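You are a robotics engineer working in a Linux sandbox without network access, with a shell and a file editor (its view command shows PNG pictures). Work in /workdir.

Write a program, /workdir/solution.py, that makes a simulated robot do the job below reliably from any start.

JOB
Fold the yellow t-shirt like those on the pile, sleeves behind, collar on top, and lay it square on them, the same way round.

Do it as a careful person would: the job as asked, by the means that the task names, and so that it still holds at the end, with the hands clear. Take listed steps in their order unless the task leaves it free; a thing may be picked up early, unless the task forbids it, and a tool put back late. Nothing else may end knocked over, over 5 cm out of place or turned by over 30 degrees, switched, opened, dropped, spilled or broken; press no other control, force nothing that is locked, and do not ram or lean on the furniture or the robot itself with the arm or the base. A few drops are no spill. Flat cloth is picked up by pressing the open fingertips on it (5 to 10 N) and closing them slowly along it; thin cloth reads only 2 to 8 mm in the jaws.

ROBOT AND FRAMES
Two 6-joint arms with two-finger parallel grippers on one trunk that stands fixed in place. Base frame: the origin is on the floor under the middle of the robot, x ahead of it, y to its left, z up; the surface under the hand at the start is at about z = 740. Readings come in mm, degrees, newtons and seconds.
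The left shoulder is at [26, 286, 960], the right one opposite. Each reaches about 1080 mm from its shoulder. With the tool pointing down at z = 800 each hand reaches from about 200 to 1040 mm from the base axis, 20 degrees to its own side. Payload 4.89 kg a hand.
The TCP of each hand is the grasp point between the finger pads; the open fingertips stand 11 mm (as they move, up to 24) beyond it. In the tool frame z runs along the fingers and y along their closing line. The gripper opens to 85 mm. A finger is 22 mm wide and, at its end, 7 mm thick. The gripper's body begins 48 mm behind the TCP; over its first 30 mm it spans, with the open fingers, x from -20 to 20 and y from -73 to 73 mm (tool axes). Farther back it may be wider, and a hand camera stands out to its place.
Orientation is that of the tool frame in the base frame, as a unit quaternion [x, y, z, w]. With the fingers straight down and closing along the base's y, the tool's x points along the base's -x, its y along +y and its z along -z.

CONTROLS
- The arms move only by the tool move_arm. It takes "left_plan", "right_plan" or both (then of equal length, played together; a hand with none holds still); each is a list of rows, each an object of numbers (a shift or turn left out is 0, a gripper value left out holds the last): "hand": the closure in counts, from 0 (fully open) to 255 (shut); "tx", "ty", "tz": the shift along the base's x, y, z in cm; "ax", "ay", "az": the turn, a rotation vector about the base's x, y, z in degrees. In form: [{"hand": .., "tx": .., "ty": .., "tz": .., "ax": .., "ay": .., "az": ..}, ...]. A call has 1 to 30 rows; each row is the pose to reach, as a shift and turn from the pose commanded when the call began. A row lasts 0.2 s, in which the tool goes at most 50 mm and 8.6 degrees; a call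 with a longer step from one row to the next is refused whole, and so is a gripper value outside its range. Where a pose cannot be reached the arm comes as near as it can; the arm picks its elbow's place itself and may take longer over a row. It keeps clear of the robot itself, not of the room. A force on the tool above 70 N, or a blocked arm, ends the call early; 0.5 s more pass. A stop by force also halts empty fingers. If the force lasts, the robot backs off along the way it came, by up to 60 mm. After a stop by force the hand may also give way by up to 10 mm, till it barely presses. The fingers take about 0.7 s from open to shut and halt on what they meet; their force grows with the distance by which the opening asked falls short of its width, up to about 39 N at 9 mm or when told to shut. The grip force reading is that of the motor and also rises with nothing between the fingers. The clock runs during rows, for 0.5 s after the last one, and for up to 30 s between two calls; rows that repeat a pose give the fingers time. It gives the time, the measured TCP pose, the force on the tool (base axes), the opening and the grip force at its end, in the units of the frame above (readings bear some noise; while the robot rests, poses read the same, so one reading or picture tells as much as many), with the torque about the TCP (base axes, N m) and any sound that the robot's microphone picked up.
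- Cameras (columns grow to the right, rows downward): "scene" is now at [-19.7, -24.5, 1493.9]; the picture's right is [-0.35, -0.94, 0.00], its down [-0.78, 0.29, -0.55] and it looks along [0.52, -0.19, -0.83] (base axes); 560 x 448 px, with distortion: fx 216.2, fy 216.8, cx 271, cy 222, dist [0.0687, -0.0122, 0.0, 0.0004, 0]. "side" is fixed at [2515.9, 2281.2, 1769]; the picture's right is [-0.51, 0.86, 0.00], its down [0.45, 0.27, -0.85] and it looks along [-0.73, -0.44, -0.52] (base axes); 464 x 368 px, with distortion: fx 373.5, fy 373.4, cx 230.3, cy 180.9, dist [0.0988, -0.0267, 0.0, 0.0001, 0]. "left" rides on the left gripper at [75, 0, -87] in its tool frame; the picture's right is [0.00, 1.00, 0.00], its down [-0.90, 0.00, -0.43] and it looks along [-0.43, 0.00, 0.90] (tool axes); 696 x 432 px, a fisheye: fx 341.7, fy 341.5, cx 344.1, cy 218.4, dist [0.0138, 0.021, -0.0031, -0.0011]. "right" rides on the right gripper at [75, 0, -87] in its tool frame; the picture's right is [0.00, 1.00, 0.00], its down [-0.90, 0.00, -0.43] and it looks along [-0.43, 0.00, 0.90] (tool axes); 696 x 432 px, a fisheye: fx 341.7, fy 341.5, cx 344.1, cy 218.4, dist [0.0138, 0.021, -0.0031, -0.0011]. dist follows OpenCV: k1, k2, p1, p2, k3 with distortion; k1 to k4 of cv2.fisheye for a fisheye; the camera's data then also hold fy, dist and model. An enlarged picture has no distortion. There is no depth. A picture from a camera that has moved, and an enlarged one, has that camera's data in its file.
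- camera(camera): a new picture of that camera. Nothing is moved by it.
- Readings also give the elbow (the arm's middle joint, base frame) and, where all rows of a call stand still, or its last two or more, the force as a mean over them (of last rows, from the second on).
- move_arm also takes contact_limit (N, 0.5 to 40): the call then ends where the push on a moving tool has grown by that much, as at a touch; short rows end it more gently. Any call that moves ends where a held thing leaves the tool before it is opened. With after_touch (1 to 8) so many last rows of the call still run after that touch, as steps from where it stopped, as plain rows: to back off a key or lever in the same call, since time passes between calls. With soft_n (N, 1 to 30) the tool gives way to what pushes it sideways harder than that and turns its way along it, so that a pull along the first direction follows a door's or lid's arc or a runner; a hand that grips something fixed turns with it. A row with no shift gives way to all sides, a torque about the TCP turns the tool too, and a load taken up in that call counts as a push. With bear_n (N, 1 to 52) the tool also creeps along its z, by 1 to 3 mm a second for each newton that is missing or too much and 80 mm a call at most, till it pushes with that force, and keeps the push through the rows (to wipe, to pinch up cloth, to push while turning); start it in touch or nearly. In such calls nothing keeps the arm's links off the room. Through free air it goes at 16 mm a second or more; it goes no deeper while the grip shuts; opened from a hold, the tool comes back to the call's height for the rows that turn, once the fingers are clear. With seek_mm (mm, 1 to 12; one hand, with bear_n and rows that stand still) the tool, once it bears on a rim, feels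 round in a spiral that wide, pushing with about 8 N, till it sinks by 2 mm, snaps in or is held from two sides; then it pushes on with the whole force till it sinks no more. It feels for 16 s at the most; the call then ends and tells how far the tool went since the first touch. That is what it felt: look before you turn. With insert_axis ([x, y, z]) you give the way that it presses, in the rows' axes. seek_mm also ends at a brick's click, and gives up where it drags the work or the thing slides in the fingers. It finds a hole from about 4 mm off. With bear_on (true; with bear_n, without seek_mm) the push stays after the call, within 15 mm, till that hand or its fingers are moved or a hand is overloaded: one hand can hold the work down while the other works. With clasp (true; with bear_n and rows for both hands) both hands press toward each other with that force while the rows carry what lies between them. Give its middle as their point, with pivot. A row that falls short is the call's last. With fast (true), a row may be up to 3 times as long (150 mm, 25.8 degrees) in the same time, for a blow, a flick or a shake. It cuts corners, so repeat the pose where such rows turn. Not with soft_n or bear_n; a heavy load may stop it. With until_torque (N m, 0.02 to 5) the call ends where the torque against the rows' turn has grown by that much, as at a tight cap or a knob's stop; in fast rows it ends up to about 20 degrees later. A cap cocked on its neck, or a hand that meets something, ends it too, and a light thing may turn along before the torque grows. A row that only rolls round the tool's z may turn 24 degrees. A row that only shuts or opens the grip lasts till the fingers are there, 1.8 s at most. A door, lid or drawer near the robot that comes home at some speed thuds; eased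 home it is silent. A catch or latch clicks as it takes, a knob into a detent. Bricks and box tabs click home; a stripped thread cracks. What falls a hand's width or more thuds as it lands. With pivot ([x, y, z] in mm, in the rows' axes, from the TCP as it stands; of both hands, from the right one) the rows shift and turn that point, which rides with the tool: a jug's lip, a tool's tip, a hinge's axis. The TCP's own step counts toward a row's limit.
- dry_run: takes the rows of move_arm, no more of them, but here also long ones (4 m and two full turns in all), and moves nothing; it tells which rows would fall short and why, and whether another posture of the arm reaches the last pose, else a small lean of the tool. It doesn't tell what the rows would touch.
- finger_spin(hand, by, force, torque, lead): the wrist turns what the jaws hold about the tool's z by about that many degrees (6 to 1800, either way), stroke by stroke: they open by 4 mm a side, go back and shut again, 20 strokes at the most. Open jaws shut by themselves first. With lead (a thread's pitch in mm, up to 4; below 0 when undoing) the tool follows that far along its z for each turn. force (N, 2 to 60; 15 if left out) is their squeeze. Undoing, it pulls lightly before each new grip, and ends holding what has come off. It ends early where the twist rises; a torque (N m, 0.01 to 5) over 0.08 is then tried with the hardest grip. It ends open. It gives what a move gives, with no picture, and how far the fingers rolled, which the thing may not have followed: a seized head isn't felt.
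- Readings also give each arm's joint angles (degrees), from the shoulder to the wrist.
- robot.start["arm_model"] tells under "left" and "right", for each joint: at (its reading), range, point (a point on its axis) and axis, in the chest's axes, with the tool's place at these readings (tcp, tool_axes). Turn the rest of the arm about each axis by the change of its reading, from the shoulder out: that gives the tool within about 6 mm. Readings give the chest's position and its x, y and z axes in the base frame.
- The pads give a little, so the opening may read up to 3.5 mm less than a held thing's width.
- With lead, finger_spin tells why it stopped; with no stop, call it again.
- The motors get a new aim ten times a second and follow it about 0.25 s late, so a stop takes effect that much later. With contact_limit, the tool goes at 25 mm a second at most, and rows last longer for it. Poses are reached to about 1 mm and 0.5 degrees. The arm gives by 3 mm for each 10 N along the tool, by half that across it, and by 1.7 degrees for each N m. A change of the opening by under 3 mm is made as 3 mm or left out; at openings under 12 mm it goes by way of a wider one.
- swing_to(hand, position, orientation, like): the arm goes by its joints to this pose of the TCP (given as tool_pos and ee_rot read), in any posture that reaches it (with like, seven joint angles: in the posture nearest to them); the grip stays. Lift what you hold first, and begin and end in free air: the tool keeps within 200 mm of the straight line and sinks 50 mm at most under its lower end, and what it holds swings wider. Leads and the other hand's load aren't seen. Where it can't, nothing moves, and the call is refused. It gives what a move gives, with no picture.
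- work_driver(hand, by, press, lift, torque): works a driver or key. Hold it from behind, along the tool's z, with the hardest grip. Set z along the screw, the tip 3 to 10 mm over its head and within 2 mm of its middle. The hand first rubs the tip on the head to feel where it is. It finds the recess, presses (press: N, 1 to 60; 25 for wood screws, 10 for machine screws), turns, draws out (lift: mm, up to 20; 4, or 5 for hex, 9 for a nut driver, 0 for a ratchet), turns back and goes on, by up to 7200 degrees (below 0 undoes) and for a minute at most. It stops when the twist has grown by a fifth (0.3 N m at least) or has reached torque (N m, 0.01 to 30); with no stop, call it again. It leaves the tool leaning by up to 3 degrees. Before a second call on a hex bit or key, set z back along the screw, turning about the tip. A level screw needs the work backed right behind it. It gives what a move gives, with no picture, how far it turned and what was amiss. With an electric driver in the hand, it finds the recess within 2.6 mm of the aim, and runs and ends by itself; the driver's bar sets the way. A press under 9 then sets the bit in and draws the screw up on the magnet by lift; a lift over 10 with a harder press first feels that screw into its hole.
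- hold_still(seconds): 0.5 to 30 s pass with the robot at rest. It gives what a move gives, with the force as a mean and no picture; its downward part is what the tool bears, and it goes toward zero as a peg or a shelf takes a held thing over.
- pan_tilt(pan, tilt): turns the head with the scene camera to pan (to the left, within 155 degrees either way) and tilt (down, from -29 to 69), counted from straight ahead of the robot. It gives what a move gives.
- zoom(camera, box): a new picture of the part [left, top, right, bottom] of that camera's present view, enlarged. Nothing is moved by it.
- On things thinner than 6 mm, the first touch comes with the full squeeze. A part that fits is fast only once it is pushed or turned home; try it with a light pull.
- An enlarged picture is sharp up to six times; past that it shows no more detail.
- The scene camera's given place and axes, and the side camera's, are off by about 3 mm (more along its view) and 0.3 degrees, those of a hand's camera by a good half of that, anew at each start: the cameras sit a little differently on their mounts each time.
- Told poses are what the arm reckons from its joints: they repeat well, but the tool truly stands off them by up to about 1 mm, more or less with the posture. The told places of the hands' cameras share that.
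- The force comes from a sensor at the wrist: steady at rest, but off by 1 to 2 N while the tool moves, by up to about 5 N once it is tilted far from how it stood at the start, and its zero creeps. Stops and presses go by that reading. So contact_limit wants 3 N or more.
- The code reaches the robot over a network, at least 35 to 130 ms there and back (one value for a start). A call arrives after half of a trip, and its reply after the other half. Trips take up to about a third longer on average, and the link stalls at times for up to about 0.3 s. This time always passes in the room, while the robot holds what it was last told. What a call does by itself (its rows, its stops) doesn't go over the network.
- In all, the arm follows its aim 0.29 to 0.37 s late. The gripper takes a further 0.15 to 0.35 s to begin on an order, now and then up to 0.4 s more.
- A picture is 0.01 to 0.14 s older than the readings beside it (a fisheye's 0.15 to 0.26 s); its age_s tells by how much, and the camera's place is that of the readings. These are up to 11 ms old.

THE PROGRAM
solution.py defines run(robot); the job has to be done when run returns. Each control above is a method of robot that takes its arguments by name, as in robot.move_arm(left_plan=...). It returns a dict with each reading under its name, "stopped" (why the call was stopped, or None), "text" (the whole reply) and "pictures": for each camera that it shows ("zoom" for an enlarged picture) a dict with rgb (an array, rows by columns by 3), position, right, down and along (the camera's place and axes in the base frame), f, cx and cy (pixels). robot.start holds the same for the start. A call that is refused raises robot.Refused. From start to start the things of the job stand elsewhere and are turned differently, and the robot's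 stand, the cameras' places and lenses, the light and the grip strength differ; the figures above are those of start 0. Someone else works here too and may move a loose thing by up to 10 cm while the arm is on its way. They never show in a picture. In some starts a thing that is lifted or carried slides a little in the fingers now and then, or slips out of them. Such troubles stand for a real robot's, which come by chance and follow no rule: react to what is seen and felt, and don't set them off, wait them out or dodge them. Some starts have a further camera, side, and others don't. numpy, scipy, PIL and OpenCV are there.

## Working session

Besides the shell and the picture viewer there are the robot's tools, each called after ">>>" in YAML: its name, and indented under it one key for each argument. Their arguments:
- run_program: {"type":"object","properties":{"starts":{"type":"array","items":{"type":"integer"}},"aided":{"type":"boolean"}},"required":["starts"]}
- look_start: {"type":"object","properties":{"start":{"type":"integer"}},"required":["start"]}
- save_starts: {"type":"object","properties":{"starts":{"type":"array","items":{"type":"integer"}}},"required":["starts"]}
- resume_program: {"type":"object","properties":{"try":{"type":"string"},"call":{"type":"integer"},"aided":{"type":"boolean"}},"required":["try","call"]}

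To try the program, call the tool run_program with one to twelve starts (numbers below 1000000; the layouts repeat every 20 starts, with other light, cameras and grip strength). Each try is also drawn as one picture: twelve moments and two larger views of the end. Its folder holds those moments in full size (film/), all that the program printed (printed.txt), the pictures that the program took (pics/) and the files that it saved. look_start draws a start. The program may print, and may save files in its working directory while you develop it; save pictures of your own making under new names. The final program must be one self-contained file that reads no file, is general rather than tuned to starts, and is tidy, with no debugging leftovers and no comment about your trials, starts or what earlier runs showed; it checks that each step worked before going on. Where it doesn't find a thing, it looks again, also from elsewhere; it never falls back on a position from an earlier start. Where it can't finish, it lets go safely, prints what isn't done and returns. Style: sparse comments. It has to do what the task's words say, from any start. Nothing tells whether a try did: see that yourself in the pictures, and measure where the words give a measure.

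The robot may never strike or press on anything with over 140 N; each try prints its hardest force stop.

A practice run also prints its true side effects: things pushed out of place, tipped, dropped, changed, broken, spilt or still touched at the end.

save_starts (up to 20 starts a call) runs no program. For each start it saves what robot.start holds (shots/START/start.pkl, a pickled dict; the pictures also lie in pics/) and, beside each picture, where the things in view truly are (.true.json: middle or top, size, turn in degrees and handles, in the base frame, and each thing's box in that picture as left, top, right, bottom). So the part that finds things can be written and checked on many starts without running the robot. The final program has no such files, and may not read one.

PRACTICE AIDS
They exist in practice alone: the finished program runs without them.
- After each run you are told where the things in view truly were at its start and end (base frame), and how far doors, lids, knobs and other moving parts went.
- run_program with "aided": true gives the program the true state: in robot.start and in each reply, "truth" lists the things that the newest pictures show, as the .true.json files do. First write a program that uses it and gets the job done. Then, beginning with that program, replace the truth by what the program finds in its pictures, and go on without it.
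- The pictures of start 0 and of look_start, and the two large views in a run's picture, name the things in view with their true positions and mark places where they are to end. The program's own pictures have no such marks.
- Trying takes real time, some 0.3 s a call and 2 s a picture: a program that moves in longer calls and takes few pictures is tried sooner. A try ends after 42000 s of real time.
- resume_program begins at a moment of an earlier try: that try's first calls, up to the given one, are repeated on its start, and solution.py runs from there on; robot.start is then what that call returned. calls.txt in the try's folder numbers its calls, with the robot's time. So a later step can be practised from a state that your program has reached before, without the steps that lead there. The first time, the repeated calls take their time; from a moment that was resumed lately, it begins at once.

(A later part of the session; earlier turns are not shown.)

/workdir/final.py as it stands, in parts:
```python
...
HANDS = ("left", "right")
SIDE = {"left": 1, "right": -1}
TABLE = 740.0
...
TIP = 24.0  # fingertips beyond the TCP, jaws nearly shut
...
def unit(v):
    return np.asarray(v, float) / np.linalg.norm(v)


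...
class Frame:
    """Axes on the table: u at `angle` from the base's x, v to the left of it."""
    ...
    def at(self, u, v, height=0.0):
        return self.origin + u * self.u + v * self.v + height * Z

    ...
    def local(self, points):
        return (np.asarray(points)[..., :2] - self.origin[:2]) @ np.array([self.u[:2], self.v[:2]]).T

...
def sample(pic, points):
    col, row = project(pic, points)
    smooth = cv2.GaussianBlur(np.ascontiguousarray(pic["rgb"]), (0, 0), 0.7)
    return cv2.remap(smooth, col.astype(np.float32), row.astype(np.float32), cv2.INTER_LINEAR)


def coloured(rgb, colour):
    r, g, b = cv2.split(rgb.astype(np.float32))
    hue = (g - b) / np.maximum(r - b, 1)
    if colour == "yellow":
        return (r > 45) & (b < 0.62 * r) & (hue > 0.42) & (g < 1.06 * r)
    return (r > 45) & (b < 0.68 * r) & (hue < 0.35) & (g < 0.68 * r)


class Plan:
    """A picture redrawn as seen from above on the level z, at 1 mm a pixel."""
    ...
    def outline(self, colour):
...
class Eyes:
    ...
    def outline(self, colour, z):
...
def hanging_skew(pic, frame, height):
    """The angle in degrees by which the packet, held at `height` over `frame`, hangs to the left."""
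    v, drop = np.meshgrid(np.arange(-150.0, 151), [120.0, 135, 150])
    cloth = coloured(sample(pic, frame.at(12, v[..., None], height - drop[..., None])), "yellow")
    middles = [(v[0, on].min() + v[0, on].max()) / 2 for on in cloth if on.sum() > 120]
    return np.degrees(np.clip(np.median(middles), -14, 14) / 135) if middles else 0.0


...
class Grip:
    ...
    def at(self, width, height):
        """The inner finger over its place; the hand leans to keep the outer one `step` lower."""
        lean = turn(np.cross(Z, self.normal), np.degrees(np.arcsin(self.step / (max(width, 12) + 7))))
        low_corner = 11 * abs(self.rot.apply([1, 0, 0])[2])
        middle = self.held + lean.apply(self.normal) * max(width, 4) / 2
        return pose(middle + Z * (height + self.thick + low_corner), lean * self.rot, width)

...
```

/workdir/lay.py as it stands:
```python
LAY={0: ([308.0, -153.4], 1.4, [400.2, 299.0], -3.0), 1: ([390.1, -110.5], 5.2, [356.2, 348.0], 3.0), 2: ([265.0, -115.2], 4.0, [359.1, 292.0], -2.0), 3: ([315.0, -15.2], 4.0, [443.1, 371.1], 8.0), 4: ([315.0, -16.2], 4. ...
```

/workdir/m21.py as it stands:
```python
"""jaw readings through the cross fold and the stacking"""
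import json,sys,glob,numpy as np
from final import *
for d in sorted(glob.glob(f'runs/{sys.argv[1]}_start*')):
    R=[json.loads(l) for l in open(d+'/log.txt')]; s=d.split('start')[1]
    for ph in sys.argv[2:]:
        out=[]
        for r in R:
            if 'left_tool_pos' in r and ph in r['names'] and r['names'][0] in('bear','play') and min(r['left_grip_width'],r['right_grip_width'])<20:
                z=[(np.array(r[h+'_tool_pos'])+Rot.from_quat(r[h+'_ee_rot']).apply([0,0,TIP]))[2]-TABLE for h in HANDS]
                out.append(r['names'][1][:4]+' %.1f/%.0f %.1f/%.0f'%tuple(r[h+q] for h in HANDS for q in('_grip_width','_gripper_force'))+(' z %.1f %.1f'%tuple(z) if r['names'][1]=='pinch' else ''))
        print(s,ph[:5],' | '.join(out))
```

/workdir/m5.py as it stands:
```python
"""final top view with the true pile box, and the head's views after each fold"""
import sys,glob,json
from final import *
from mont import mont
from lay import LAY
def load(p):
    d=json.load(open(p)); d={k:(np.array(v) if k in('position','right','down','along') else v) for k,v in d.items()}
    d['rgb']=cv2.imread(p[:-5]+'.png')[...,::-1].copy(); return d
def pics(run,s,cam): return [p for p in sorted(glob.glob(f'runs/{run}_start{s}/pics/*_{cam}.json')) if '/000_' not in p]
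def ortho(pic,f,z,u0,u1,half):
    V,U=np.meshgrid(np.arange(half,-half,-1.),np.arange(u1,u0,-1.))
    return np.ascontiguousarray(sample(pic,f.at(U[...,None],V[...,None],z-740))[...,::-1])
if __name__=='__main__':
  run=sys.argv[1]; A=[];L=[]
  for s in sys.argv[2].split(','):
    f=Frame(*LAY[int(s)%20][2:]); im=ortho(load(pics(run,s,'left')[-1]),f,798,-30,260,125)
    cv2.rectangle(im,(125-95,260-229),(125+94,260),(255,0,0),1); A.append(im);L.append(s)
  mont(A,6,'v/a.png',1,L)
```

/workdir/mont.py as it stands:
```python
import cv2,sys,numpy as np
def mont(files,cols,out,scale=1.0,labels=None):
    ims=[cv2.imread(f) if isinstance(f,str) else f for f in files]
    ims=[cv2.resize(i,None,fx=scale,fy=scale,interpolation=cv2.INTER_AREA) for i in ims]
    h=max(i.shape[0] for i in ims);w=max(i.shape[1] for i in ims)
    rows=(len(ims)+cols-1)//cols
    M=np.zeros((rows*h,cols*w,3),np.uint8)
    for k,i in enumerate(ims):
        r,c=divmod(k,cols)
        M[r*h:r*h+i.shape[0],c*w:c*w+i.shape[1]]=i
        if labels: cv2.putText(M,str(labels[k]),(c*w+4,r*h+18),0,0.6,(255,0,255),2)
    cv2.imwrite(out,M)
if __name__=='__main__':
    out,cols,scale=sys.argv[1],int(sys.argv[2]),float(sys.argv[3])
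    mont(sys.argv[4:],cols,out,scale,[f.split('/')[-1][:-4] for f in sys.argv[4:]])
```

>>> run_program:
  starts: [713,705,708,704,718,509,414,711,700,702,616,617]
  aided: true

```text
start 713: the program ran to its end; ended at 184 s after 166 calls; force stops 0; side effects: none; picture: runs/079_start713/film.png
truly, at the start (base frame, mm): yellow t-shirt middle [589.0, -147.0, 742.0], its own corners (two of the hem, then the upper outer ends) [[804.0, 40.0, 742.0], [835.0, -292.0, 742.0], [498.0, -409.0, 743.0], [451.0, 93.0, 743.0]], the middle of its top edge [387.0, -166.0, 742.0], 100% lying open; folded t-shirt middle [499.0, 282.0, 771.0], turned -87.0 degrees; folded t-shirt middle [510.0, 287.0, 750.0], turned -90.0 degrees; jam jar middle [593.0, -509.0, 773.0], turned -90.0 degrees; jam jar middle [514.0, -552.0, 773.0], turned -90.0 degrees; jam jar middle [593.0, -595.0, 773.0], turned -90.0 degrees; washing basket middle [840.0, 265.0, 777.0], turned -88.0 degrees; jar clip middle [438.0, -514.0, 760.0], turned -84.0 degrees; jam jar middle [514.0, -638.0, 773.0], turned -90.0 degrees
truly, at the end (base frame, mm): yellow t-shirt middle [480.0, 279.0, 794.0], its own corners (two of the hem, then the upper outer ends) [[579.0, 304.0, 797.0], [586.0, 250.0, 786.0], [515.0, 348.0, 792.0], [515.0, 214.0, 803.0]], the middle of its top edge [592.0, 280.0, 786.0], 25% lying open; folded t-shirt middle [499.0, 282.0, 771.0], turned -87.0 degrees; folded t-shirt middle [510.0, 287.0, 750.0], turned -90.0 degrees; jam jar middle [593.0, -509.0, 773.0], turned -90.0 degrees; jam jar middle [514.0, -552.0, 773.0], turned -90.0 degrees; jar clip middle [438.0, -514.0, 760.0], turned -84.0 degrees; washing basket middle [840.0, 265.0, 777.0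], turned -88.0 degrees; jam jar middle [593.0, -595.0, 773.0], turned -90.0 degrees; jam jar middle [514.0, -638.0, 773.0], turned -90.0 degrees; jar clip middle [438.0, -610.0, 760.0], turned -94.0 degrees; jar clip middle [359.0, -562.0, 760.0], turned -97.0 degrees; jam jar middle [593.0, -681.0, 773.0], turned -90.0 degrees
The shirt measures 220 x 168 mm, the pile 218 x 177 mm; edges within 10 mm, turned by -2 degrees.

start 705: the program ran to its end; ended at 193 s after 162 calls; force stops 0; side effects: none; picture: runs/079_start705/film.png
truly, at the start (base frame, mm): yellow t-shirt middle [540.0, 2.0, 742.0], its own corners (two of the hem, then the upper outer ends) [[758.0, 185.0, 742.0], [783.0, -147.0, 742.0], [444.0, -259.0, 743.0], [407.0, 245.0, 743.0]], the middle of its top edge [338.0, -14.0, 742.0], 100% lying open; jam jar middle [593.0, -359.0, 773.0], turned -90.0 degrees; folded t-shirt middle [546.0, 440.0, 771.0], turned -88.0 degrees; jam jar middle [514.0, -402.0, 773.0], turned -90.0 degrees; jam jar middle [593.0, -445.0, 773.0], turned -90.0 degrees; folded t-shirt middle [556.0, 444.0, 750.0], turned -91.0 degrees; jar clip middle [438.0, -364.0, 760.0], turned -84.0 degrees; jam jar middle [514.0, -488.0, 773.0], turned -90.0 degrees; jam jar middle [593.0, -531.0, 773.0], turned -90.0 degrees; jar clip middle [438.0, -460.0, 760.0], turned -94.0 degrees; jar clip middle [359.0, -412.0, 760.0], turned -97.0 degrees; washing basket middle [840.0, 415.0, 777.0], turned -88.0 degrees; jar clip middle [438.0, -556.0, 760.0], turned -81.0 degrees; jar clip middle [359.0, -508.0, 760.0], turned -87.0 degrees
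truly, at the end (base frame, mm): yellow t-shirt middle [530.0, 445.0, 795.0], its own corners (two of the hem, then the upper outer ends) [[623.0, 470.0, 786.0], [629.0, 402.0, 790.0], [579.0, 509.0, 801.0], [573.0, 381.0, 795.0]], the middle of its top edge [638.0, 462.0, 785.0], 25% lying open; jam jar middle [593.0, -359.0, 773.0], turned -90.0 degrees; jam jar middle [514.0, -402.0, 773.0], turned -90.0 degrees; jam jar middle [593.0, -445.0, 773.0], turned -90.0 degrees; folded t-shirt middle [546.0, 440.0, 771.0], turned -88.0 degrees; folded t-shirt middle [556.0, 444.0, 750.0], turned -91.0 degrees; jam jar middle [514.0, -488.0, 773.0], turned -90.0 degrees; jar clip middle [438.0, -364.0, 760.0], turned -84.0 degrees; jam jar middle [593.0, -531.0, 773.0], turned -90.0 degrees; jar clip middle [438.0, -460.0, 760.0], turned -94.0 degrees; jar clip middle [359.0, -412.0, 760.0], turned -97.0 degrees; washing basket middle [840.0, 415.0, 777.0], turned -88.0 degrees; jar clip middle [438.0, -556.0, 760.0], turned -81.0 degrees; jar clip middle [359.0, -508.0, 760.0], turned -87.0 degrees
The shirt measures 224 x 169 mm, the pile 218 x 176 mm; edges within 10 mm, turned by 0 degrees.

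start 708: the program ran to its end; ended at 178 s after 155 calls; force stops 0; side effects: none; picture: runs/079_start708/film.png
truly, at the start (base frame, mm): yellow t-shirt middle [534.0, -50.0, 742.0], its own corners (two of the hem, then the upper outer ends) [[753.0, 132.0, 742.0], [777.0, -200.0, 742.0], [437.0, -310.0, 743.0], [402.0, 193.0, 743.0]], the middle of its top edge [332.0, -65.0, 742.0], 100% lying open; folded t-shirt middle [573.0, 309.0, 771.0], turned -88.0 degrees; folded t-shirt middle [583.0, 314.0, 750.0], turned -91.0 degrees; jam jar middle [593.0, -459.0, 773.0], turned -90.0 degrees; washing basket middle [840.0, 315.0, 777.0], turned -88.0 degrees; jam jar middle [514.0, -502.0, 773.0], turned -90.0 degrees; jar clip middle [438.0, -464.0, 760.0], turned -84.0 degrees; jam jar middle [593.0, -545.0, 773.0], turned -90.0 degrees; jam jar middle [514.0, -588.0, 773.0], turned -90.0 degrees; jar clip middle [359.0, -512.0, 760.0], turned -97.0 degrees; jar clip middle [438.0, -560.0, 760.0], turned -94.0 degrees
truly, at the end (base frame, mm): yellow t-shirt middle [565.0, 313.0, 793.0], its own corners (two of the hem, then the upper outer ends) [[659.0, 368.0, 790.0], [655.0, 284.0, 786.0], [627.0, 358.0, 795.0], [606.0, 257.0, 793.0]], the middle of its top edge [679.0, 327.0, 783.0], 27% lying open; folded t-shirt middle [573.0, 309.0, 771.0], turned -88.0 degrees; folded t-shirt middle [583.0, 314.0, 750.0], turned -91.0 degrees; jam jar middle [593.0, -459.0, 773.0], turned -90.0 degrees; jam jar middle [514.0, -502.0, 773.0], turned -90.0 degrees; jam jar middle [593.0, -545.0, 773.0], turned -90.0 degrees; jar clip middle [438.0, -464.0, 760.0], turned -84.0 degrees; washing basket middle [840.0, 315.0, 777.0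], turned -88.0 degrees; jam jar middle [514.0, -588.0, 773.0], turned -90.0 degrees; jar clip middle [438.0, -560.0, 760.0], turned -94.0 degrees; jam jar middle [593.0, -631.0, 773.0], turned -90.0 degrees; jar clip middle [359.0, -512.0, 760.0], turned -97.0 degrees; jar clip middle [438.0, -656.0, 760.0], turned -81.0 degrees; jar clip middle [359.0, -608.0, 760.0], turned -87.0 degrees
The shirt measures 233 x 180 mm, the pile 219 x 177 mm; edges within 10 mm, turned by -1 degrees.

start 704: the program ran to its end; ended at 177 s after 158 calls; force stops 0; side effects: none; picture: runs/079_start704/film.png
truly, at the start (base frame, mm): yellow t-shirt middle [534.0, 0.0, 742.0], its own corners (two of the hem, then the upper outer ends) [[753.0, 182.0, 742.0], [777.0, -150.0, 742.0], [437.0, -260.0, 743.0], [402.0, 243.0, 743.0]], the middle of its top edge [332.0, -14.0, 742.0], 100% lying open; jam jar middle [593.0, -409.0, 773.0], turned -90.0 degrees; jam jar middle [514.0, -452.0, 773.0], turned -90.0 degrees; jar clip middle [438.0, -414.0, 760.0], turned -84.0 degrees; folded t-shirt middle [528.0, 377.0, 771.0], turned -82.0 degrees; jam jar middle [593.0, -495.0, 773.0], turned -90.0 degrees; folded t-shirt middle [540.0, 387.0, 750.0], turned -85.0 degrees; jam jar middle [514.0, -538.0, 773.0], turned -90.0 degrees; jar clip middle [438.0, -510.0, 760.0], turned -94.0 degrees; jar clip middle [359.0, -462.0, 760.0], turned -97.0 degrees; jam jar middle [593.0, -581.0, 773.0], turned -90.0 degrees; jar clip middle [359.0, -558.0, 760.0], turned -87.0 degrees; jar clip middle [438.0, -606.0, 760.0], turned -81.0 degrees; washing basket middle [840.0, 365.0, 777.0], turned -88.0 degrees
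truly, at the end (base frame, mm): yellow t-shirt middle [511.0, 378.0, 794.0], its own corners (two of the hem, then the upper outer ends) [[601.0, 426.0, 785.0], [584.0, 354.0, 797.0], [545.0, 443.0, 798.0], [542.0, 340.0, 795.0]], the middle of its top edge [626.0, 402.0, 783.0], 27% lying open; jam jar middle [593.0, -409.0, 773.0], turned -90.0 degrees; folded t-shirt middle [528.0, 377.0, 771.0], turned -82.0 degrees; folded t-shirt middle [540.0, 387.0, 750.0], turned -85.0 degrees; jam jar middle [514.0, -452.0, 773.0], turned -90.0 degrees; jam jar middle [593.0, -495.0, 773.0], turned -90.0 degrees; jar clip middle [438.0, -414.0, 760.0], turned -84.0 degrees; jam jar middle [514.0, -538.0, 773.0], turned -90.0 degrees; jam jar middle [593.0, -581.0, 773.0], turned -90.0 degrees; jar clip middle [438.0, -510.0, 760.0], turned -94.0 degrees; washing basket middle [840.0, 365.0, 777.0], turned -88.0 degrees; jar clip middle [359.0, -462.0, 760.0], turned -97.0 degrees; jar clip middle [438.0, -606.0, 760.0], turned -81.0 degrees; jar clip middle [359.0, -558.0, 760.0], turned -87.0 degrees
The shirt measures 231 x 174 mm, the pile 218 x 177 mm; edges within 11 mm, turned by 1 degrees.

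start 718: the program ran to its end; ended at 168 s after 155 calls; force stops 0; side effects: none; picture: runs/079_start718/film.png
truly, at the start (base frame, mm): yellow t-shirt middle [534.0, 50.0, 742.0], its own corners (two of the hem, then the upper outer ends) [[753.0, 232.0, 742.0], [777.0, -100.0, 742.0], [437.0, -210.0, 743.0], [402.0, 293.0, 743.0]], the middle of its top edge [332.0, 35.0, 742.0], 100% lying open; folded t-shirt middle [514.0, 406.0, 771.0], turned -79.0 degrees; folded t-shirt middle [525.0, 419.0, 750.0], turned -81.0 degrees; washing basket middle [840.0, 415.0, 777.0], turned -88.0 degrees; jam jar middle [593.0, -359.0, 773.0], turned -90.0 degrees; jam jar middle [514.0, -402.0, 773.0], turned -90.0 degrees; jam jar middle [593.0, -445.0, 773.0], turned -90.0 degrees; jar clip middle [438.0, -364.0, 760.0], turned -84.0 degrees; jam jar middle [514.0, -488.0, 773.0], turned -90.0 degrees; jam jar middle [593.0, -531.0, 773.0], turned -90.0 degrees; jar clip middle [438.0, -460.0, 760.0], turned -94.0 degrees
truly, at the end (base frame, mm): yellow t-shirt middle [499.0, 403.0, 793.0], its own corners (two of the hem, then the upper outer ends) [[591.0, 466.0, 790.0], [573.0, 390.0, 795.0], [540.0, 469.0, 796.0], [552.0, 348.0, 792.0]], the middle of its top edge [609.0, 430.0, 783.0], 26% lying open; jam jar middle [593.0, -359.0, 773.0], turned -90.0 degrees; jam jar middle [514.0, -402.0, 773.0], turned -90.0 degrees; jam jar middle [593.0, -445.0, 773.0], turned -90.0 degrees; folded t-shirt middle [514.0, 406.0, 771.0], turned -79.0 degrees; folded t-shirt middle [525.0, 419.0, 750.0], turned -81.0 degrees; jam jar middle [514.0, -488.0, 773.0], turned -90.0 degrees; jar clip middle [438.0, -364.0, 760.0], turned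 -84.0 degrees; jam jar middle [593.0, -531.0, 773.0], turned -90.0 degrees; jar clip middle [438.0, -460.0, 760.0], turned -94.0 degrees; jar clip middle [359.0, -412.0, 760.0], turned -97.0 degrees; washing basket middle [840.0, 415.0, 777.0], turned -88.0 degrees; jar clip middle [438.0, -556.0, 760.0], turned -81.0 degrees; jar clip middle [359.0, -508.0, 760.0], turned -87.0 degrees
The shirt measures 229 x 173 mm, the pile 220 x 177 mm; edges within 9 mm, turned by -1 degrees.

start 509: the program ran to its end; ended at 174 s after 150 calls; force stops 0; side effects: none; picture: runs/079_start509/film.png
truly, at the start (base frame, mm): yellow t-shirt middle [634.0, 0.0, 742.0], its own corners (two of the hem, then the upper outer ends) [[853.0, 182.0, 742.0], [877.0, -150.0, 742.0], [537.0, -260.0, 743.0], [502.0, 243.0, 743.0]], the middle of its top edge [432.0, -15.0, 742.0], 100% lying open; jar clip middle [538.0, -414.0, 760.0], turned -84.0 degrees; jam jar middle [693.0, -409.0, 773.0], turned -90.0 degrees; jam jar middle [614.0, -452.0, 773.0], turned -90.0 degrees; folded t-shirt middle [623.0, 394.0, 771.0], turned -88.0 degrees; folded t-shirt middle [634.0, 399.0, 750.0], turned -90.0 degrees; jar clip middle [459.0, -462.0, 760.0], turned -97.0 degrees; jam jar middle [693.0, -495.0, 773.0], turned -90.0 degrees; jar clip middle [538.0, -510.0, 760.0], turned -94.0 degrees; jam jar middle [614.0, -538.0, 773.0], turned -90.0 degrees; jar clip middle [459.0, -558.0, 760.0], turned -87.0 degrees; jam jar middle [693.0, -581.0, 773.0], turned -90.0 degrees; jar clip middle [538.0, -606.0, 760.0], turned -81.0 degrees
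truly, at the end (base frame, mm): yellow t-shirt middle [614.0, 393.0, 793.0], its own corners (two of the hem, then the upper outer ends) [[709.0, 413.0, 789.0], [709.0, 361.0, 786.0], [666.0, 449.0, 797.0], [667.0, 345.0, 793.0]], the middle of its top edge [728.0, 399.0, 783.0], 27% lying open; folded t-shirt middle [623.0, 394.0, 771.0], turned -88.0 degrees; jam jar middle [693.0, -409.0, 773.0], turned -90.0 degrees; jam jar middle [614.0, -452.0, 773.0], turned -90.0 degrees; jar clip middle [538.0, -414.0, 760.0], turned -84.0 degrees; folded t-shirt middle [634.0, 399.0, 750.0], turned -90.0 degrees; jam jar middle [693.0, -495.0, 773.0], turned -90.0 degrees; jar clip middle [538.0, -510.0, 760.0], turned -94.0 degrees; jar clip middle [459.0, -462.0, 760.0], turned -97.0 degrees; jam jar middle [614.0, -538.0, 773.0], turned -90.0 degrees; jam jar middle [693.0, -581.0, 773.0], turned -90.0 degrees; jar clip middle [459.0, -558.0, 760.0], turned -87.0 degrees; jar clip middle [538.0, -606.0, 760.0], turned -81.0 degrees; washing basket middle [940.0, 365.0, 777.0], turned -88.0 degrees
The shirt measures 227 x 179 mm, the pile 219 x 178 mm; edges within 7 mm, turned by -1 degrees.

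start 414: the program ran to its end; ended at 180 s after 152 calls; force stops 0; side effects: none; picture: runs/079_start414/film.png
truly, at the start (base frame, mm): yellow t-shirt middle [568.0, 45.0, 742.0], its own corners (two of the hem, then the upper outer ends) [[768.0, 248.0, 742.0], [824.0, -80.0, 742.0], [497.0, -223.0, 743.0], [412.0, 275.0, 743.0]], the middle of its top edge [368.0, 11.0, 742.0], 100% lying open; folded t-shirt middle [528.0, 469.0, 771.0], turned -86.0 degrees; folded t-shirt middle [541.0, 476.0, 750.0], turned -88.0 degrees; jam jar middle [643.0, -309.0, 773.0], turned -90.0 degrees; jar clip middle [488.0, -313.0, 760.0], turned -84.0 degrees; washing basket middle [890.0, 465.0, 777.0], turned -88.0 degrees; jam jar middle [564.0, -352.0, 773.0], turned -90.0 degrees; jar clip middle [409.0, -362.0, 760.0], turned -97.0 degrees; jam jar middle [643.0, -395.0, 773.0], turned -90.0 degrees; jar clip middle [488.0, -410.0, 760.0], turned -94.0 degrees; jam jar middle [564.0, -438.0, 773.0], turned -90.0 degrees
truly, at the end (base frame, mm): yellow t-shirt middle [515.0, 469.0, 794.0], its own corners (two of the hem, then the upper outer ends) [[613.0, 494.0, 793.0], [607.0, 440.0, 790.0], [562.0, 529.0, 796.0], [552.0, 412.0, 791.0]], the middle of its top edge [625.0, 488.0, 786.0], 26% lying open; jam jar middle [564.0, -352.0, 773.0], turned -90.0 degrees; jam jar middle [643.0, -309.0, 773.0], turned -90.0 degrees; jam jar middle [643.0, -395.0, 773.0], turned -90.0 degrees; jam jar middle [564.0, -438.0, 773.0], turned -90.0 degrees; jar clip middle [488.0, -313.0, 760.0], turned -84.0 degrees; jar clip middle [488.0, -410.0, 760.0], turned -94.0 degrees; jam jar middle [643.0, -481.0, 773.0], turned -90.0 degrees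; folded t-shirt middle [528.0, 469.0, 771.0], turned -86.0 degrees; folded t-shirt middle [541.0, 476.0, 750.0], turned -88.0 degrees; jar clip middle [409.0, -362.0, 760.0], turned -97.0 degrees; jar clip middle [488.0, -506.0, 760.0], turned -81.0 degrees; jar clip middle [409.0, -458.0, 760.0], turned -87.0 degrees; washing basket middle [890.0, 465.0, 777.0], turned -88.0 degrees; cooker rack middle [520.0, -680.0, 761.0], turned -90.0 degrees; leaflet middle [819.0, -680.0, 873.0], turned -90.0 degrees
The shirt measures 224 x 176 mm, the pile 218 x 177 mm; edges within 5 mm, turned by 0 degrees.

start 711: the program ran to its end; ended at 180 s after 161 calls; force stops 0; side effects: none; picture: runs/079_start711/film.png
truly, at the start (base frame, mm): yellow t-shirt middle [555.0, -61.0, 742.0], its own corners (two of the hem, then the upper outer ends) [[754.0, 143.0, 742.0], [812.0, -185.0, 742.0], [486.0, -329.0, 743.0], [398.0, 167.0, 743.0]], the middle of its top edge [355.0, -96.0, 742.0], 100% lying open; folded t-shirt middle [465.0, 363.0, 771.0], turned -84.0 degrees; folded t-shirt middle [477.0, 372.0, 750.0], turned -86.0 degrees; jam jar middle [593.0, -409.0, 773.0], turned -90.0 degrees; jar clip middle [438.0, -414.0, 760.0], turned -84.0 degrees; jam jar middle [514.0, -452.0, 773.0], turned -90.0 degrees; washing basket middle [840.0, 365.0, 777.0], turned -88.0 degrees; jam jar middle [593.0, -495.0, 773.0], turned -90.0 degrees; jar clip middle [359.0, -462.0, 760.0], turned -97.0 degrees; jar clip middle [438.0, -510.0, 760.0], turned -94.0 degrees; jam jar middle [514.0, -538.0, 773.0], turned -90.0 degrees
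truly, at the end (base frame, mm): yellow t-shirt middle [448.0, 366.0, 794.0], its own corners (two of the hem, then the upper outer ends) [[538.0, 390.0, 788.0], [550.0, 319.0, 789.0], [494.0, 424.0, 795.0], [510.0, 318.0, 801.0]], the middle of its top edge [562.0, 377.0, 783.0], 27% lying open; jam jar middle [593.0, -409.0, 773.0], turned -90.0 degrees; folded t-shirt middle [465.0, 363.0, 771.0], turned -84.0 degrees; jam jar middle [514.0, -452.0, 773.0], turned -90.0 degrees; jam jar middle [593.0, -495.0, 773.0], turned -90.0 degrees; folded t-shirt middle [477.0, 372.0, 750.0], turned -86.0 degrees; jar clip middle [438.0, -414.0, 760.0], turned -84.0 degrees; jam jar middle [514.0, -538.0, 773.0], turned -90.0 degrees; jam jar middle [593.0, -581.0, 773.0], turned -90.0 degrees; jar clip middle [438.0, -510.0, 760.0], turned -94.0 degrees; washing basket middle [840.0, 365.0, 777.0], turned -88.0 degrees; jar clip middle [359.0, -462.0, 760.0], turned -97.0 degrees; jar clip middle [438.0, -606.0, 760.0], turned -81.0 degrees; jar clip middle [359.0, -558.0, 760.0], turned -87.0 degrees
The shirt measures 228 x 176 mm, the pile 217 x 177 mm; edges within 11 mm, turned by -2 degrees.

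start 700: the program ran to its end; ended at 206 s after 169 calls; force stops 0; side effects: none; picture: runs/079_start700/film.png
truly, at the start (base frame, mm): yellow t-shirt middle [528.0, -148.0, 742.0], its own corners (two of the hem, then the upper outer ends) [[755.0, 24.0, 742.0], [763.0, -309.0, 742.0], [420.0, -403.0, 743.0], [407.0, 101.0, 743.0]], the middle of its top edge [325.0, -153.0, 742.0], 100% lying open; jam jar middle [543.0, -509.0, 773.0], turned -90.0 degrees; jam jar middle [464.0, -552.0, 773.0], turned -90.0 degrees; jar clip middle [388.0, -514.0, 760.0], turned -84.0 degrees; jam jar middle [543.0, -595.0, 773.0], turned -90.0 degrees; washing basket middle [790.0, 265.0, 777.0], turned -88.0 degrees; folded t-shirt middle [514.0, 293.0, 771.0], turned -93.0 degrees; jam jar middle [464.0, -638.0, 773.0], turned -90.0 degrees; jar clip middle [388.0, -610.0, 760.0], turned -94.0 degrees; folded t-shirt middle [524.0, 293.0, 750.0], turned -95.0 degrees; jar clip middle [309.0, -562.0, 760.0], turned -97.0 degrees; jam jar middle [543.0, -681.0, 773.0], turned -90.0 degrees; jar clip middle [309.0, -658.0, 760.0], turned -87.0 degrees; jar clip middle [388.0, -706.0, 760.0], turned -81.0 degrees
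truly, at the end (base frame, mm): yellow t-shirt middle [503.0, 297.0, 794.0], its own corners (two of the hem, then the upper outer ends) [[596.0, 318.0, 789.0], [596.0, 237.0, 794.0], [540.0, 356.0, 794.0], [548.0, 244.0, 796.0]], the middle of its top edge [618.0, 293.0, 783.0], 26% lying open; folded t-shirt middle [514.0, 293.0, 771.0], turned -93.0 degrees; folded t-shirt middle [524.0, 293.0, 750.0], turned -95.0 degrees; jam jar middle [543.0, -509.0, 773.0], turned -90.0 degrees; washing basket middle [790.0, 265.0, 777.0], turned -88.0 degrees; jam jar middle [464.0, -552.0, 773.0], turned -90.0 degrees; jam jar middle [543.0, -595.0, 773.0], turned -90.0 degrees; jar clip middle [388.0, -514.0, 760.0], turned -84.0 degrees; jam jar middle [464.0, -638.0, 773.0], turned -90.0 degrees; jam jar middle [543.0, -681.0, 773.0], turned -90.0 degrees; jar clip middle [388.0, -610.0, 760.0], turned -94.0 degrees; jar clip middle [309.0, -562.0, 760.0], turned -97.0 degrees
forced again left
The shirt measures 228 x 172 mm, the pile 219 x 177 mm; edges within 9 mm, turned by 2 degrees.

start 702: the program ran to its end; ended at 178 s after 157 calls; force stops 0; side effects: none; picture: runs/079_start702/film.png
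truly, at the start (base frame, mm): yellow t-shirt middle [484.0, -100.0, 742.0], its own corners (two of the hem, then the upper outer ends) [[703.0, 82.0, 742.0], [727.0, -250.0, 742.0], [387.0, -360.0, 743.0], [352.0, 143.0, 743.0]], the middle of its top edge [282.0, -115.0, 742.0], 100% lying open; folded t-shirt middle [473.0, 288.0, 771.0], turned -92.0 degrees; jam jar middle [543.0, -509.0, 773.0], turned -90.0 degrees; folded t-shirt middle [483.0, 288.0, 750.0], turned -95.0 degrees; washing basket middle [790.0, 265.0, 777.0], turned -88.0 degrees; jam jar middle [543.0, -595.0, 773.0], turned -90.0 degrees; jam jar middle [464.0, -552.0, 773.0], turned -90.0 degrees; jar clip middle [388.0, -514.0, 760.0], turned -84.0 degrees; jam jar middle [464.0, -638.0, 773.0], turned -90.0 degrees; jam jar middle [543.0, -681.0, 773.0], turned -90.0 degrees; jar clip middle [388.0, -610.0, 760.0], turned -94.0 degrees; jar clip middle [309.0, -562.0, 760.0], turned -97.0 degrees
truly, at the end (base frame, mm): yellow t-shirt middle [462.0, 296.0, 793.0], its own corners (two of the hem, then the upper outer ends) [[561.0, 338.0, 789.0], [545.0, 252.0, 784.0], [510.0, 358.0, 801.0], [503.0, 239.0, 791.0]], the middle of its top edge [580.0, 307.0, 783.0], 27% lying open; folded t-shirt middle [473.0, 288.0, 771.0], turned -92.0 degrees; folded t-shirt middle [483.0, 288.0, 750.0], turned -95.0 degrees; jam jar middle [543.0, -509.0, 773.0], turned -90.0 degrees; washing basket middle [790.0, 265.0, 777.0], turned -88.0 degrees; jam jar middle [464.0, -552.0, 773.0], turned -90.0 degrees; jam jar middle [543.0, -595.0, 773.0], turned -90.0 degrees; jar clip middle [388.0, -514.0, 760.0], turned -84.0 degrees; jam jar middle [464.0, -638.0, 773.0], turned -90.0 degrees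; jam jar middle [543.0, -681.0, 773.0], turned -90.0 degrees; jar clip middle [388.0, -610.0, 760.0], turned -94.0 degrees; jar clip middle [309.0, -562.0, 760.0], turned -97.0 degrees
forced again right
The shirt measures 231 x 175 mm, the pile 218 x 177 mm; edges within 12 mm, turned by 3 degrees.

start 616: the program ran to its end; ended at 189 s after 155 calls; force stops 0; side effects: none; picture: runs/079_start616/film.png
truly, at the start (base frame, mm): yellow t-shirt middle [645.0, -53.0, 742.0], its own corners (two of the hem, then the upper outer ends) [[876.0, 114.0, 742.0], [877.0, -219.0, 742.0], [531.0, -306.0, 743.0], [530.0, 199.0, 743.0]], the middle of its top edge [442.0, -53.0, 742.0], 100% lying open; folded t-shirt middle [659.0, 362.0, 771.0], turned -94.0 degrees; folded t-shirt middle [669.0, 361.0, 750.0], turned -97.0 degrees; jam jar middle [693.0, -409.0, 773.0], turned -90.0 degrees; jar clip middle [538.0, -414.0, 760.0], turned -84.0 degrees; jam jar middle [614.0, -452.0, 773.0], turned -90.0 degrees; jam jar middle [693.0, -495.0, 773.0], turned -90.0 degrees; jar clip middle [459.0, -462.0, 760.0], turned -97.0 degrees; jar clip middle [538.0, -510.0, 760.0], turned -94.0 degrees; jam jar middle [614.0, -538.0, 773.0], turned -90.0 degrees
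truly, at the end (base frame, mm): yellow t-shirt middle [646.0, 365.0, 793.0], its own corners (two of the hem, then the upper outer ends) [[749.0, 376.0, 787.0], [739.0, 320.0, 798.0], [696.0, 430.0, 797.0], [673.0, 303.0, 791.0]], the middle of its top edge [760.0, 360.0, 783.0], 26% lying open; folded t-shirt middle [659.0, 362.0, 771.0], turned -94.0 degrees; jam jar middle [693.0, -409.0, 773.0], turned -90.0 degrees; jam jar middle [614.0, -452.0, 773.0], turned -90.0 degrees; jar clip middle [538.0, -414.0, 760.0], turned -84.0 degrees; folded t-shirt middle [669.0, 361.0, 750.0], turned -97.0 degrees; jam jar middle [693.0, -495.0, 773.0], turned -90.0 degrees; jar clip middle [538.0, -510.0, 760.0], turned -94.0 degrees; jar clip middle [459.0, -462.0, 760.0], turned -97.0 degrees; jam jar middle [614.0, -538.0, 773.0], turned -90.0 degrees; jam jar middle [693.0, -581.0, 773.0], turned -90.0 degrees; jar clip middle [459.0, -558.0, 760.0], turned -87.0 degrees; jar clip middle [538.0, -606.0, 760.0], turned -81.0 degrees; washing basket middle [940.0, 365.0, 777.0], turned -88.0 degrees
The shirt measures 226 x 174 mm, the pile 218 x 177 mm; edges within 4 mm, turned by -3 degrees.

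start 617: the program ran to its end; ended at 209 s after 168 calls; force stops 0; side effects: none; picture: runs/079_start617/film.png
truly, at the start (base frame, mm): yellow t-shirt middle [559.0, 63.0, 742.0], its own corners (two of the hem, then the upper outer ends) [[778.0, 245.0, 742.0], [802.0, -87.0, 742.0], [462.0, -197.0, 742.0], [427.0, 306.0, 742.0]], the middle of its top edge [357.0, 48.0, 742.0], 100% lying open; jam jar middle [593.0, -309.0, 773.0], turned -90.0 degrees; folded t-shirt middle [516.0, 494.0, 771.0], turned -87.0 degrees; jam jar middle [514.0, -352.0, 773.0], turned -90.0 degrees; jar clip middle [438.0, -314.0, 760.0], turned -84.0 degrees; folded t-shirt middle [527.0, 499.0, 750.0], turned -90.0 degrees; jam jar middle [593.0, -395.0, 773.0], turned -90.0 degrees; jar clip middle [359.0, -362.0, 760.0], turned -97.0 degrees; jar clip middle [438.0, -410.0, 760.0], turned -94.0 degrees; jam jar middle [514.0, -438.0, 773.0], turned -90.0 degrees; washing basket middle [840.0, 465.0, 777.0], turned -88.0 degrees; jam jar middle [593.0, -481.0, 773.0], turned -90.0 degrees; jar clip middle [359.0, -458.0, 760.0], turned -87.0 degrees; jar clip middle [438.0, -506.0, 760.0], turned -81.0 degrees
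truly, at the end (base frame, mm): yellow t-shirt middle [499.0, 494.0, 794.0], its own corners (two of the hem, then the upper outer ends) [[597.0, 546.0, 787.0], [593.0, 455.0, 790.0], [548.0, 553.0, 800.0], [553.0, 440.0, 796.0]], the middle of its top edge [614.0, 512.0, 783.0], 26% lying open; jam jar middle [593.0, -309.0, 773.0], turned -90.0 degrees; jam jar middle [593.0, -395.0, 773.0], turned -90.0 degrees; jam jar middle [514.0, -352.0, 773.0], turned -90.0 degrees; jam jar middle [514.0, -438.0, 773.0], turned -90.0 degrees; jam jar middle [593.0, -481.0, 773.0], turned -90.0 degrees; jar clip middle [438.0, -314.0, 760.0], turned -84.0 degrees; folded t-shirt middle [516.0, 494.0, 771.0], turned -87.0 degrees; jar clip middle [438.0, -410.0, 760.0], turned -94.0 degrees; folded t-shirt middle [527.0, 499.0, 750.0], turned -90.0 degrees; jar clip middle [438.0, -506.0, 760.0], turned -81.0 degrees; jar clip middle [359.0, -362.0, 760.0], turned -97.0 degrees; jar clip middle [359.0, -458.0, 760.0], turned -87.0 degrees; washing basket middle [840.0, 465.0, 777.0], turned -88.0 degrees; leaflet middle [769.0, -680.0, 873.0], turned -90.0 degrees
forced again left
The shirt measures 229 x 172 mm, the pile 218 x 177 mm; edges within 10 mm, turned by -0 degrees.
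```

```bash
cd /workdir; cp final_072.py solution.py; python3 m5.py 079 713,705,708,704,718,509,414,711,700,702,616,617; python3 m20.py 079; python3 m21.py 079 stack
```

```text
414 T hem  12 -27 slv  73 -72 neck   3 | skew  11  H hem  34 -21 slv  72 -57 neck  21 | skew  14  E hem  19 -34 slv  57 -58 neck  12 | skew  19  grip 7.5 21.3 6.8 20.7 
509 T hem  11 -20 slv  72 -68 neck   0 | skew   4  H hem  16 -33 slv  68 -64 neck   0 | skew   9  E hem  16 -35 slv  53 -50 neck   1 | skew  11  grip 6.7 16.9 6.4 16.1 
616 T hem  16 -40 slv  76 -67 neck   0 | skew  11  H hem  27 -29 slv  77 -60 neck  11 | skew  12  E hem  20 -36 slv  70 -57 neck   5 | skew  13  grip 6.8 29.5 6.5 20.6 
617 T hem   7 -15 slv  58 -47 neck  15 | skew  18  H hem  25 -37 slv  51 -58 neck   6 | skew  12  E hem  47 -42 slv  57 -55 neck  12 | skew  10  grip 6.5 11.6 6.5 14.3 
700 T hem   0 -19 slv  56 -49 neck  -6 | skew   3  H hem  19 -44 slv  65 -46 neck   3 | skew  16  E hem  29 -51 slv  64 -47 neck   5 | skew  16  grip 7.6 11.8 6.8 15.5 
702 T hem  13 -26 slv  64 -65 neck   0 | skew   6  H hem  41 -36 slv  62 -65 neck   0 | skew  -2  E hem  53 -33 slv  71 -47 neck  22 | skew  12  grip 5.9 23.9 7.3 13.8 
704 T hem  21 -21 slv  71 -61 neck   9 | skew   9  H hem  23 -34 slv  67 -67 neck   4 | skew   9  E hem  38 -30 slv  63 -38 neck  11 | skew   7  grip 6.8 16.1 7.3 10.1 
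705 T hem   7 -11 slv  59 -48 neck   0 | skew   3  H hem  22 -32 slv  67 -45 neck  11 | skew  16  E hem  27 -40 slv  67 -59 neck  18 | skew  25  grip 6.7 24.1 6.7 18.7 
708 T hem  20 -20 slv  69 -67 neck   2 | skew   3  H hem  44 -27 slv  54 -63 neck   4 | skew  -4  E hem  55 -27 slv  47 -53 neck  14 | skew   0  grip 7.2 23.1 7.2 13.7 
711 T hem  11  -7 slv  71 -65 neck   4 | skew   2  H hem  15 -38 slv  70 -59 neck   5 | skew  17  E hem  19 -52 slv  57 -49 neck   3 | skew  20  grip 6.7 17.4 6.4 15.6 
713 T hem  10 -11 slv  70 -72 neck  -2 | skew  -1  H hem  21 -20 slv  73 -64 neck   0 | skew   0  E hem  19 -34 slv  65 -68 neck  -5 | skew   2  grip 7.2 14.8 7.6 24.1 
718 T hem   9 -16 slv  45 -73 neck   3 | skew   7  H hem  31 -25 slv  48 -76 neck   0 | skew  -3  E hem  44 -26 slv  56 -64 neck   5 | skew  -3  grip 6.9 12.8 6.3 20.4 
414 stack pinc 8.0/22 7.2/21 z 8.3 7.4 | haul 7.5/22 6.8/20 | haul 7.2/20 6.5/19 | haul 7.2/20 6.0/18
509 stack pinc 7.2/19 6.7/18 z 8.9 7.9 | haul 6.7/16 6.4/17 | haul 6.4/16 6.4/16 | haul 6.4/15 6.4/16
616 stack pinc 7.2/30 6.8/21 z 7.9 8.6 | haul 6.8/30 6.5/20 | haul 6.5/27 4.9/45 | haul 6.1/26 4.9/45
617 stack pinc 7.2/13 6.8/14 z 8.4 6.1 | pinc 42.0/0 6.8/15 z 61.3 6.0 | pinc 42.0/0 6.8/15 z 8.2 6.1 | pinc 42.4/0 6.8/14 z 4.8 6.1 | pinc 7.2/13 6.8/15 z 7.5 6.0 | haul 6.5/12 6.5/14 | haul 4.3/37 6.0/12 | haul 4.3/36 5.2/37
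700 stack pinc 7.6/18 7.6/18 z 8.3 7.6 | pinc 42.8/0 7.6/18 z 62.5 7.5 | pinc 42.8/0 7.6/17 z 7.8 7.5 | pinc 42.8/0 7.6/17 z 4.5 7.6 | pinc 8.0/13 7.6/17 z 6.6 7.6 | haul 7.6/12 6.8/16 | haul 6.8/10 6.4/14 | haul 6.4/9 6.0/13
702 stack pinc 6.3/24 7.3/15 z 7.9 6.5 | haul 5.9/23 7.3/14 | haul 5.3/44 6.9/12 | haul 5.0/44 6.3/12
704 stack pinc 7.3/18 7.9/11 z 8.0 7.3 | haul 6.8/17 7.3/10 | haul 6.4/16 6.8/9 | haul 5.9/16 6.4/8
705 stack pinc 6.7/25 6.7/20 z 8.9 6.9 | haul 6.7/25 6.7/19 | haul 6.4/24 6.1/17 | haul 6.4/24 5.1/31
708 stack pinc 7.5/24 7.5/15 z 8.8 7.9 | haul 7.2/23 7.2/14 | haul 6.8/22 6.8/13 | haul 6.4/21 6.4/12
711 stack pinc 7.3/18 7.3/19 z 8.3 6.0 | haul 6.7/17 6.4/16 | haul 6.4/16 5.6/15 | haul 5.6/15 5.3/15
713 stack pinc 7.6/17 8.0/25 z 8.1 7.0 | haul 7.2/15 7.6/24 | haul 6.8/15 7.2/23 | haul 6.8/14 7.2/22
718 stack pinc 7.2/14 6.9/21 z 8.1 8.1 | haul 6.9/12 6.3/21 | haul 6.9/12 6.0/19 | haul 6.3/12 6.0/20
```

View /workdir/v/a.png

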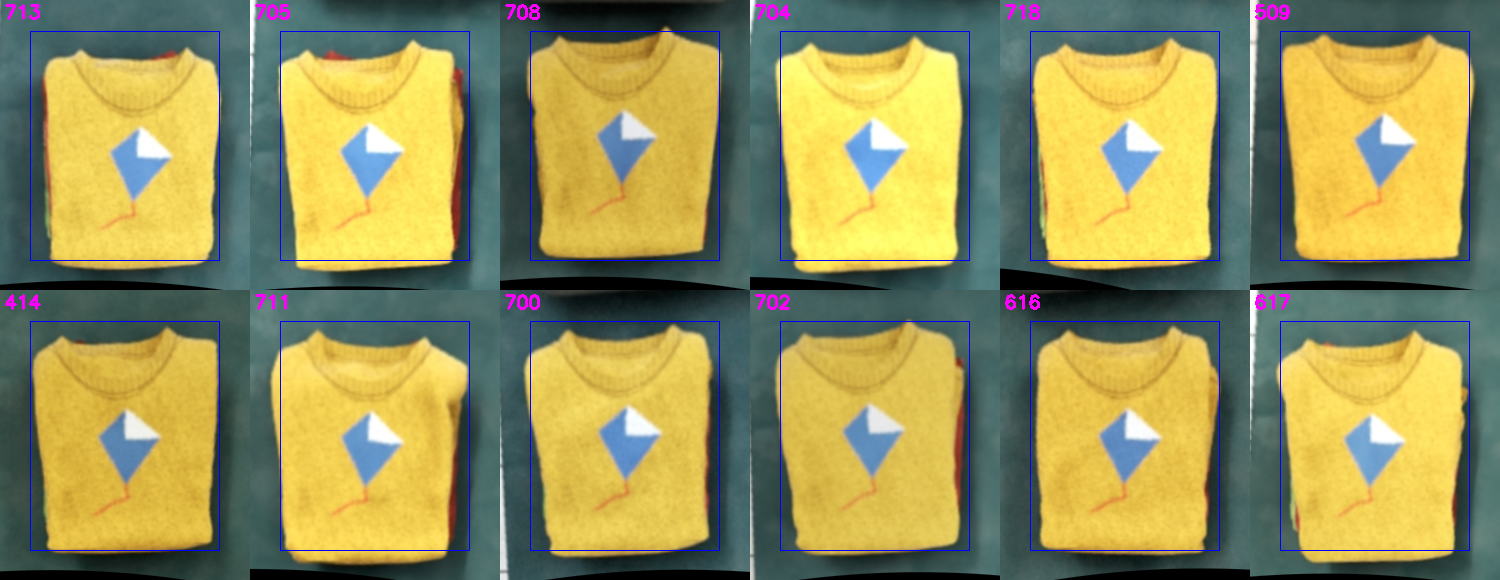

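```bash
cd /workdir && cp final.py final_079.py && cat > m22.py <<'E'
"""hanging measures against the end's lateral and lengthwise place"""
from m5 import *
import json
X=[]
for run in sys.argv[1:]:
  for d in sorted(glob.glob(f'runs/{run}_start*')):
    R=[json.loads(l) for l in open(d+'/log.txt')]; s=d.split('start')[1]; pf=Frame(*LAY[int(s)%20][2:])
    hang=[r for r in R if r['names'][:2]==['head','stack']][0]
    tips=[np.array(hang[h+'_tool_pos'])+Rot.from_quat(hang[h+'_ee_rot']).apply([0,0,TIP]) for h in HANDS]
    v=unit((tips[0]-tips[1])*[1,1,0]); m=np.mean(tips,0); f=Frame(m,np.degrees(np.arctan2(v[1],v[0]))-90); H=m[2]-TABLE
    sk=hanging_skew(load(pics(run,s,'scene')[-1]),f,H)
    out=[]
    if len(pics(run,s,'left'))>=3 and run!='078':
      for h,p in (('left',pics(run,s,'left')[-3]),('right',pics(run,s,'right')[-1])):
        p=load(p); V,U=np.meshgrid(np.arange(40.,150),np.arange(-60.,80))
        c=coloured(sample(p,f.at(U[...,None],SIDE[h]*V[...,None],H-175)),'yellow'); c=cv2.morphologyEx(c.astype('u1'),cv2.MORPH_OPEN,np.ones((3,3)))>0
        out.append(V[c].max() if c.any() else 0)
    else: out=[0,0]
    o=pf.local(Plan(load(pics(run,s,'left')[-1]),794,pf.at(115,0)-230,pf.at(115,0)+230).outline('yellow'))
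    e=lambda a,b:(lambda w:(w.max(),w.min()))(o[(o[:,0]>a)&(o[:,0]<b),1])
    far,near=e(150,230),e(15,40)
    po=pf.local(Plan(load([p for p in pics(run,s,'left') if abs(load(p)['position'][2]-1172)<15][1]),775,pf.at(115,0)-230,pf.at(115,0)+230).outline('red'))
    X.append([sk,(out[0]-out[1])/2,np.mean(far),np.mean(near),sum(out),far[0]-far[1],near[0]-near[1],np.median(o[(np.abs(o[:,1])<50)&(o[:,0]<50),0]),o[:,0].max(),np.median(po[(np.abs(po[:,1])<50)&(po[:,0]<50),0]),po[:,0].max()])
    print(run,s,np.round(X[-1],1).tolist())
X=np.array(X); print('head hands far near hangw farw nearw u0 u1 pile_u0 pile_u1'); print(X.mean(0).round(1)); print(X.std(0).round(1)); print(np.corrcoef(X[:,:6].T).round(2))
E
timeout 500 python3 m22.py 079; python3 - <<'E'
import json
R=[json.loads(l) for l in open('/workdir/runs/079_start711/log.txt')]; print([r for r in R if r['truth']][-1]['truth'])
E
cat w5.py; python3 w5.py 079:711,705,713,704
```

```text
[{'name': 'yellow t-shirt', 'centre': [448.0, 366.0, 794.0], 'corners': [[339.0, 428.0, 801.0], [360.0, 282.0, 802.0], [547.0, 278.0, 796.0], [548.0, 468.0, 785.0]], 'top_z': 823.0, 'own_corners': [[538.0, 390.0, 788.0], [550.0, 319.0, 789.0], [494.0, 424.0, 795.0], [510.0, 318.0, 801.0]], 'lies_open': 0.27, 'neck': [562.0, 377.0, 783.0]}]
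"""packet on the table, hanging view and result: python3 w5.py RUN:a,b ..."""
from m5 import *
rows=[]
for run,ss in [a.split(':') for a in sys.argv[1:]]:
  for s in ss.split(','):
    ok=[]
    for z in map(load,pics(run,s,'zoom')):
        try: o=Plan(z,746,*FIELD).outline('yellow'); ok.append((z,o,cv2.contourArea(o.astype('f4')),np.ptp(o,axis=0)))
        except Unclear: pass
    z,o,_,_=[x for x in ok if x[3][0]<300 and x[2]>30000][-1]
    pk=Packet(o,180+LAY[int(s)%20][1]); g=pk.frame.moved(pk.length,0,180)
    a=ortho(z,g,752,-25,265,125)
    sc=load(pics(run,s,'scene')[-1]); c,r=project(sc,g.at(200,0,170)); c,r=int(c),int(r)
    b=cv2.resize(np.ascontiguousarray(sc['rgb'][r-58:r+58,c-50:c+50,::-1]),(250,290),interpolation=cv2.INTER_CUBIC)
    e=ortho(load(pics(run,s,'left')[-1]),Frame(*LAY[int(s)%20][2:]),798,-30,260,125)
    col=np.vstack([a,b,e]); cv2.putText(col,s,(4,18),0,0.6,(255,0,255),2); rows.append(col)
cv2.imwrite('v/b.png',np.hstack(rows))Traceback (most recent call last):
  File "/workdir/m22.py", line 9, in <module>
    tips=[np.array(hang[h+'_tool_pos'])+Rot.from_quat(hang[h+'_ee_rot']).apply([0,0,TIP]) for h in HANDS]
                   ~~~~^^^^^^^^^^^^^^^
KeyError: 'left_tool_pos'
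```

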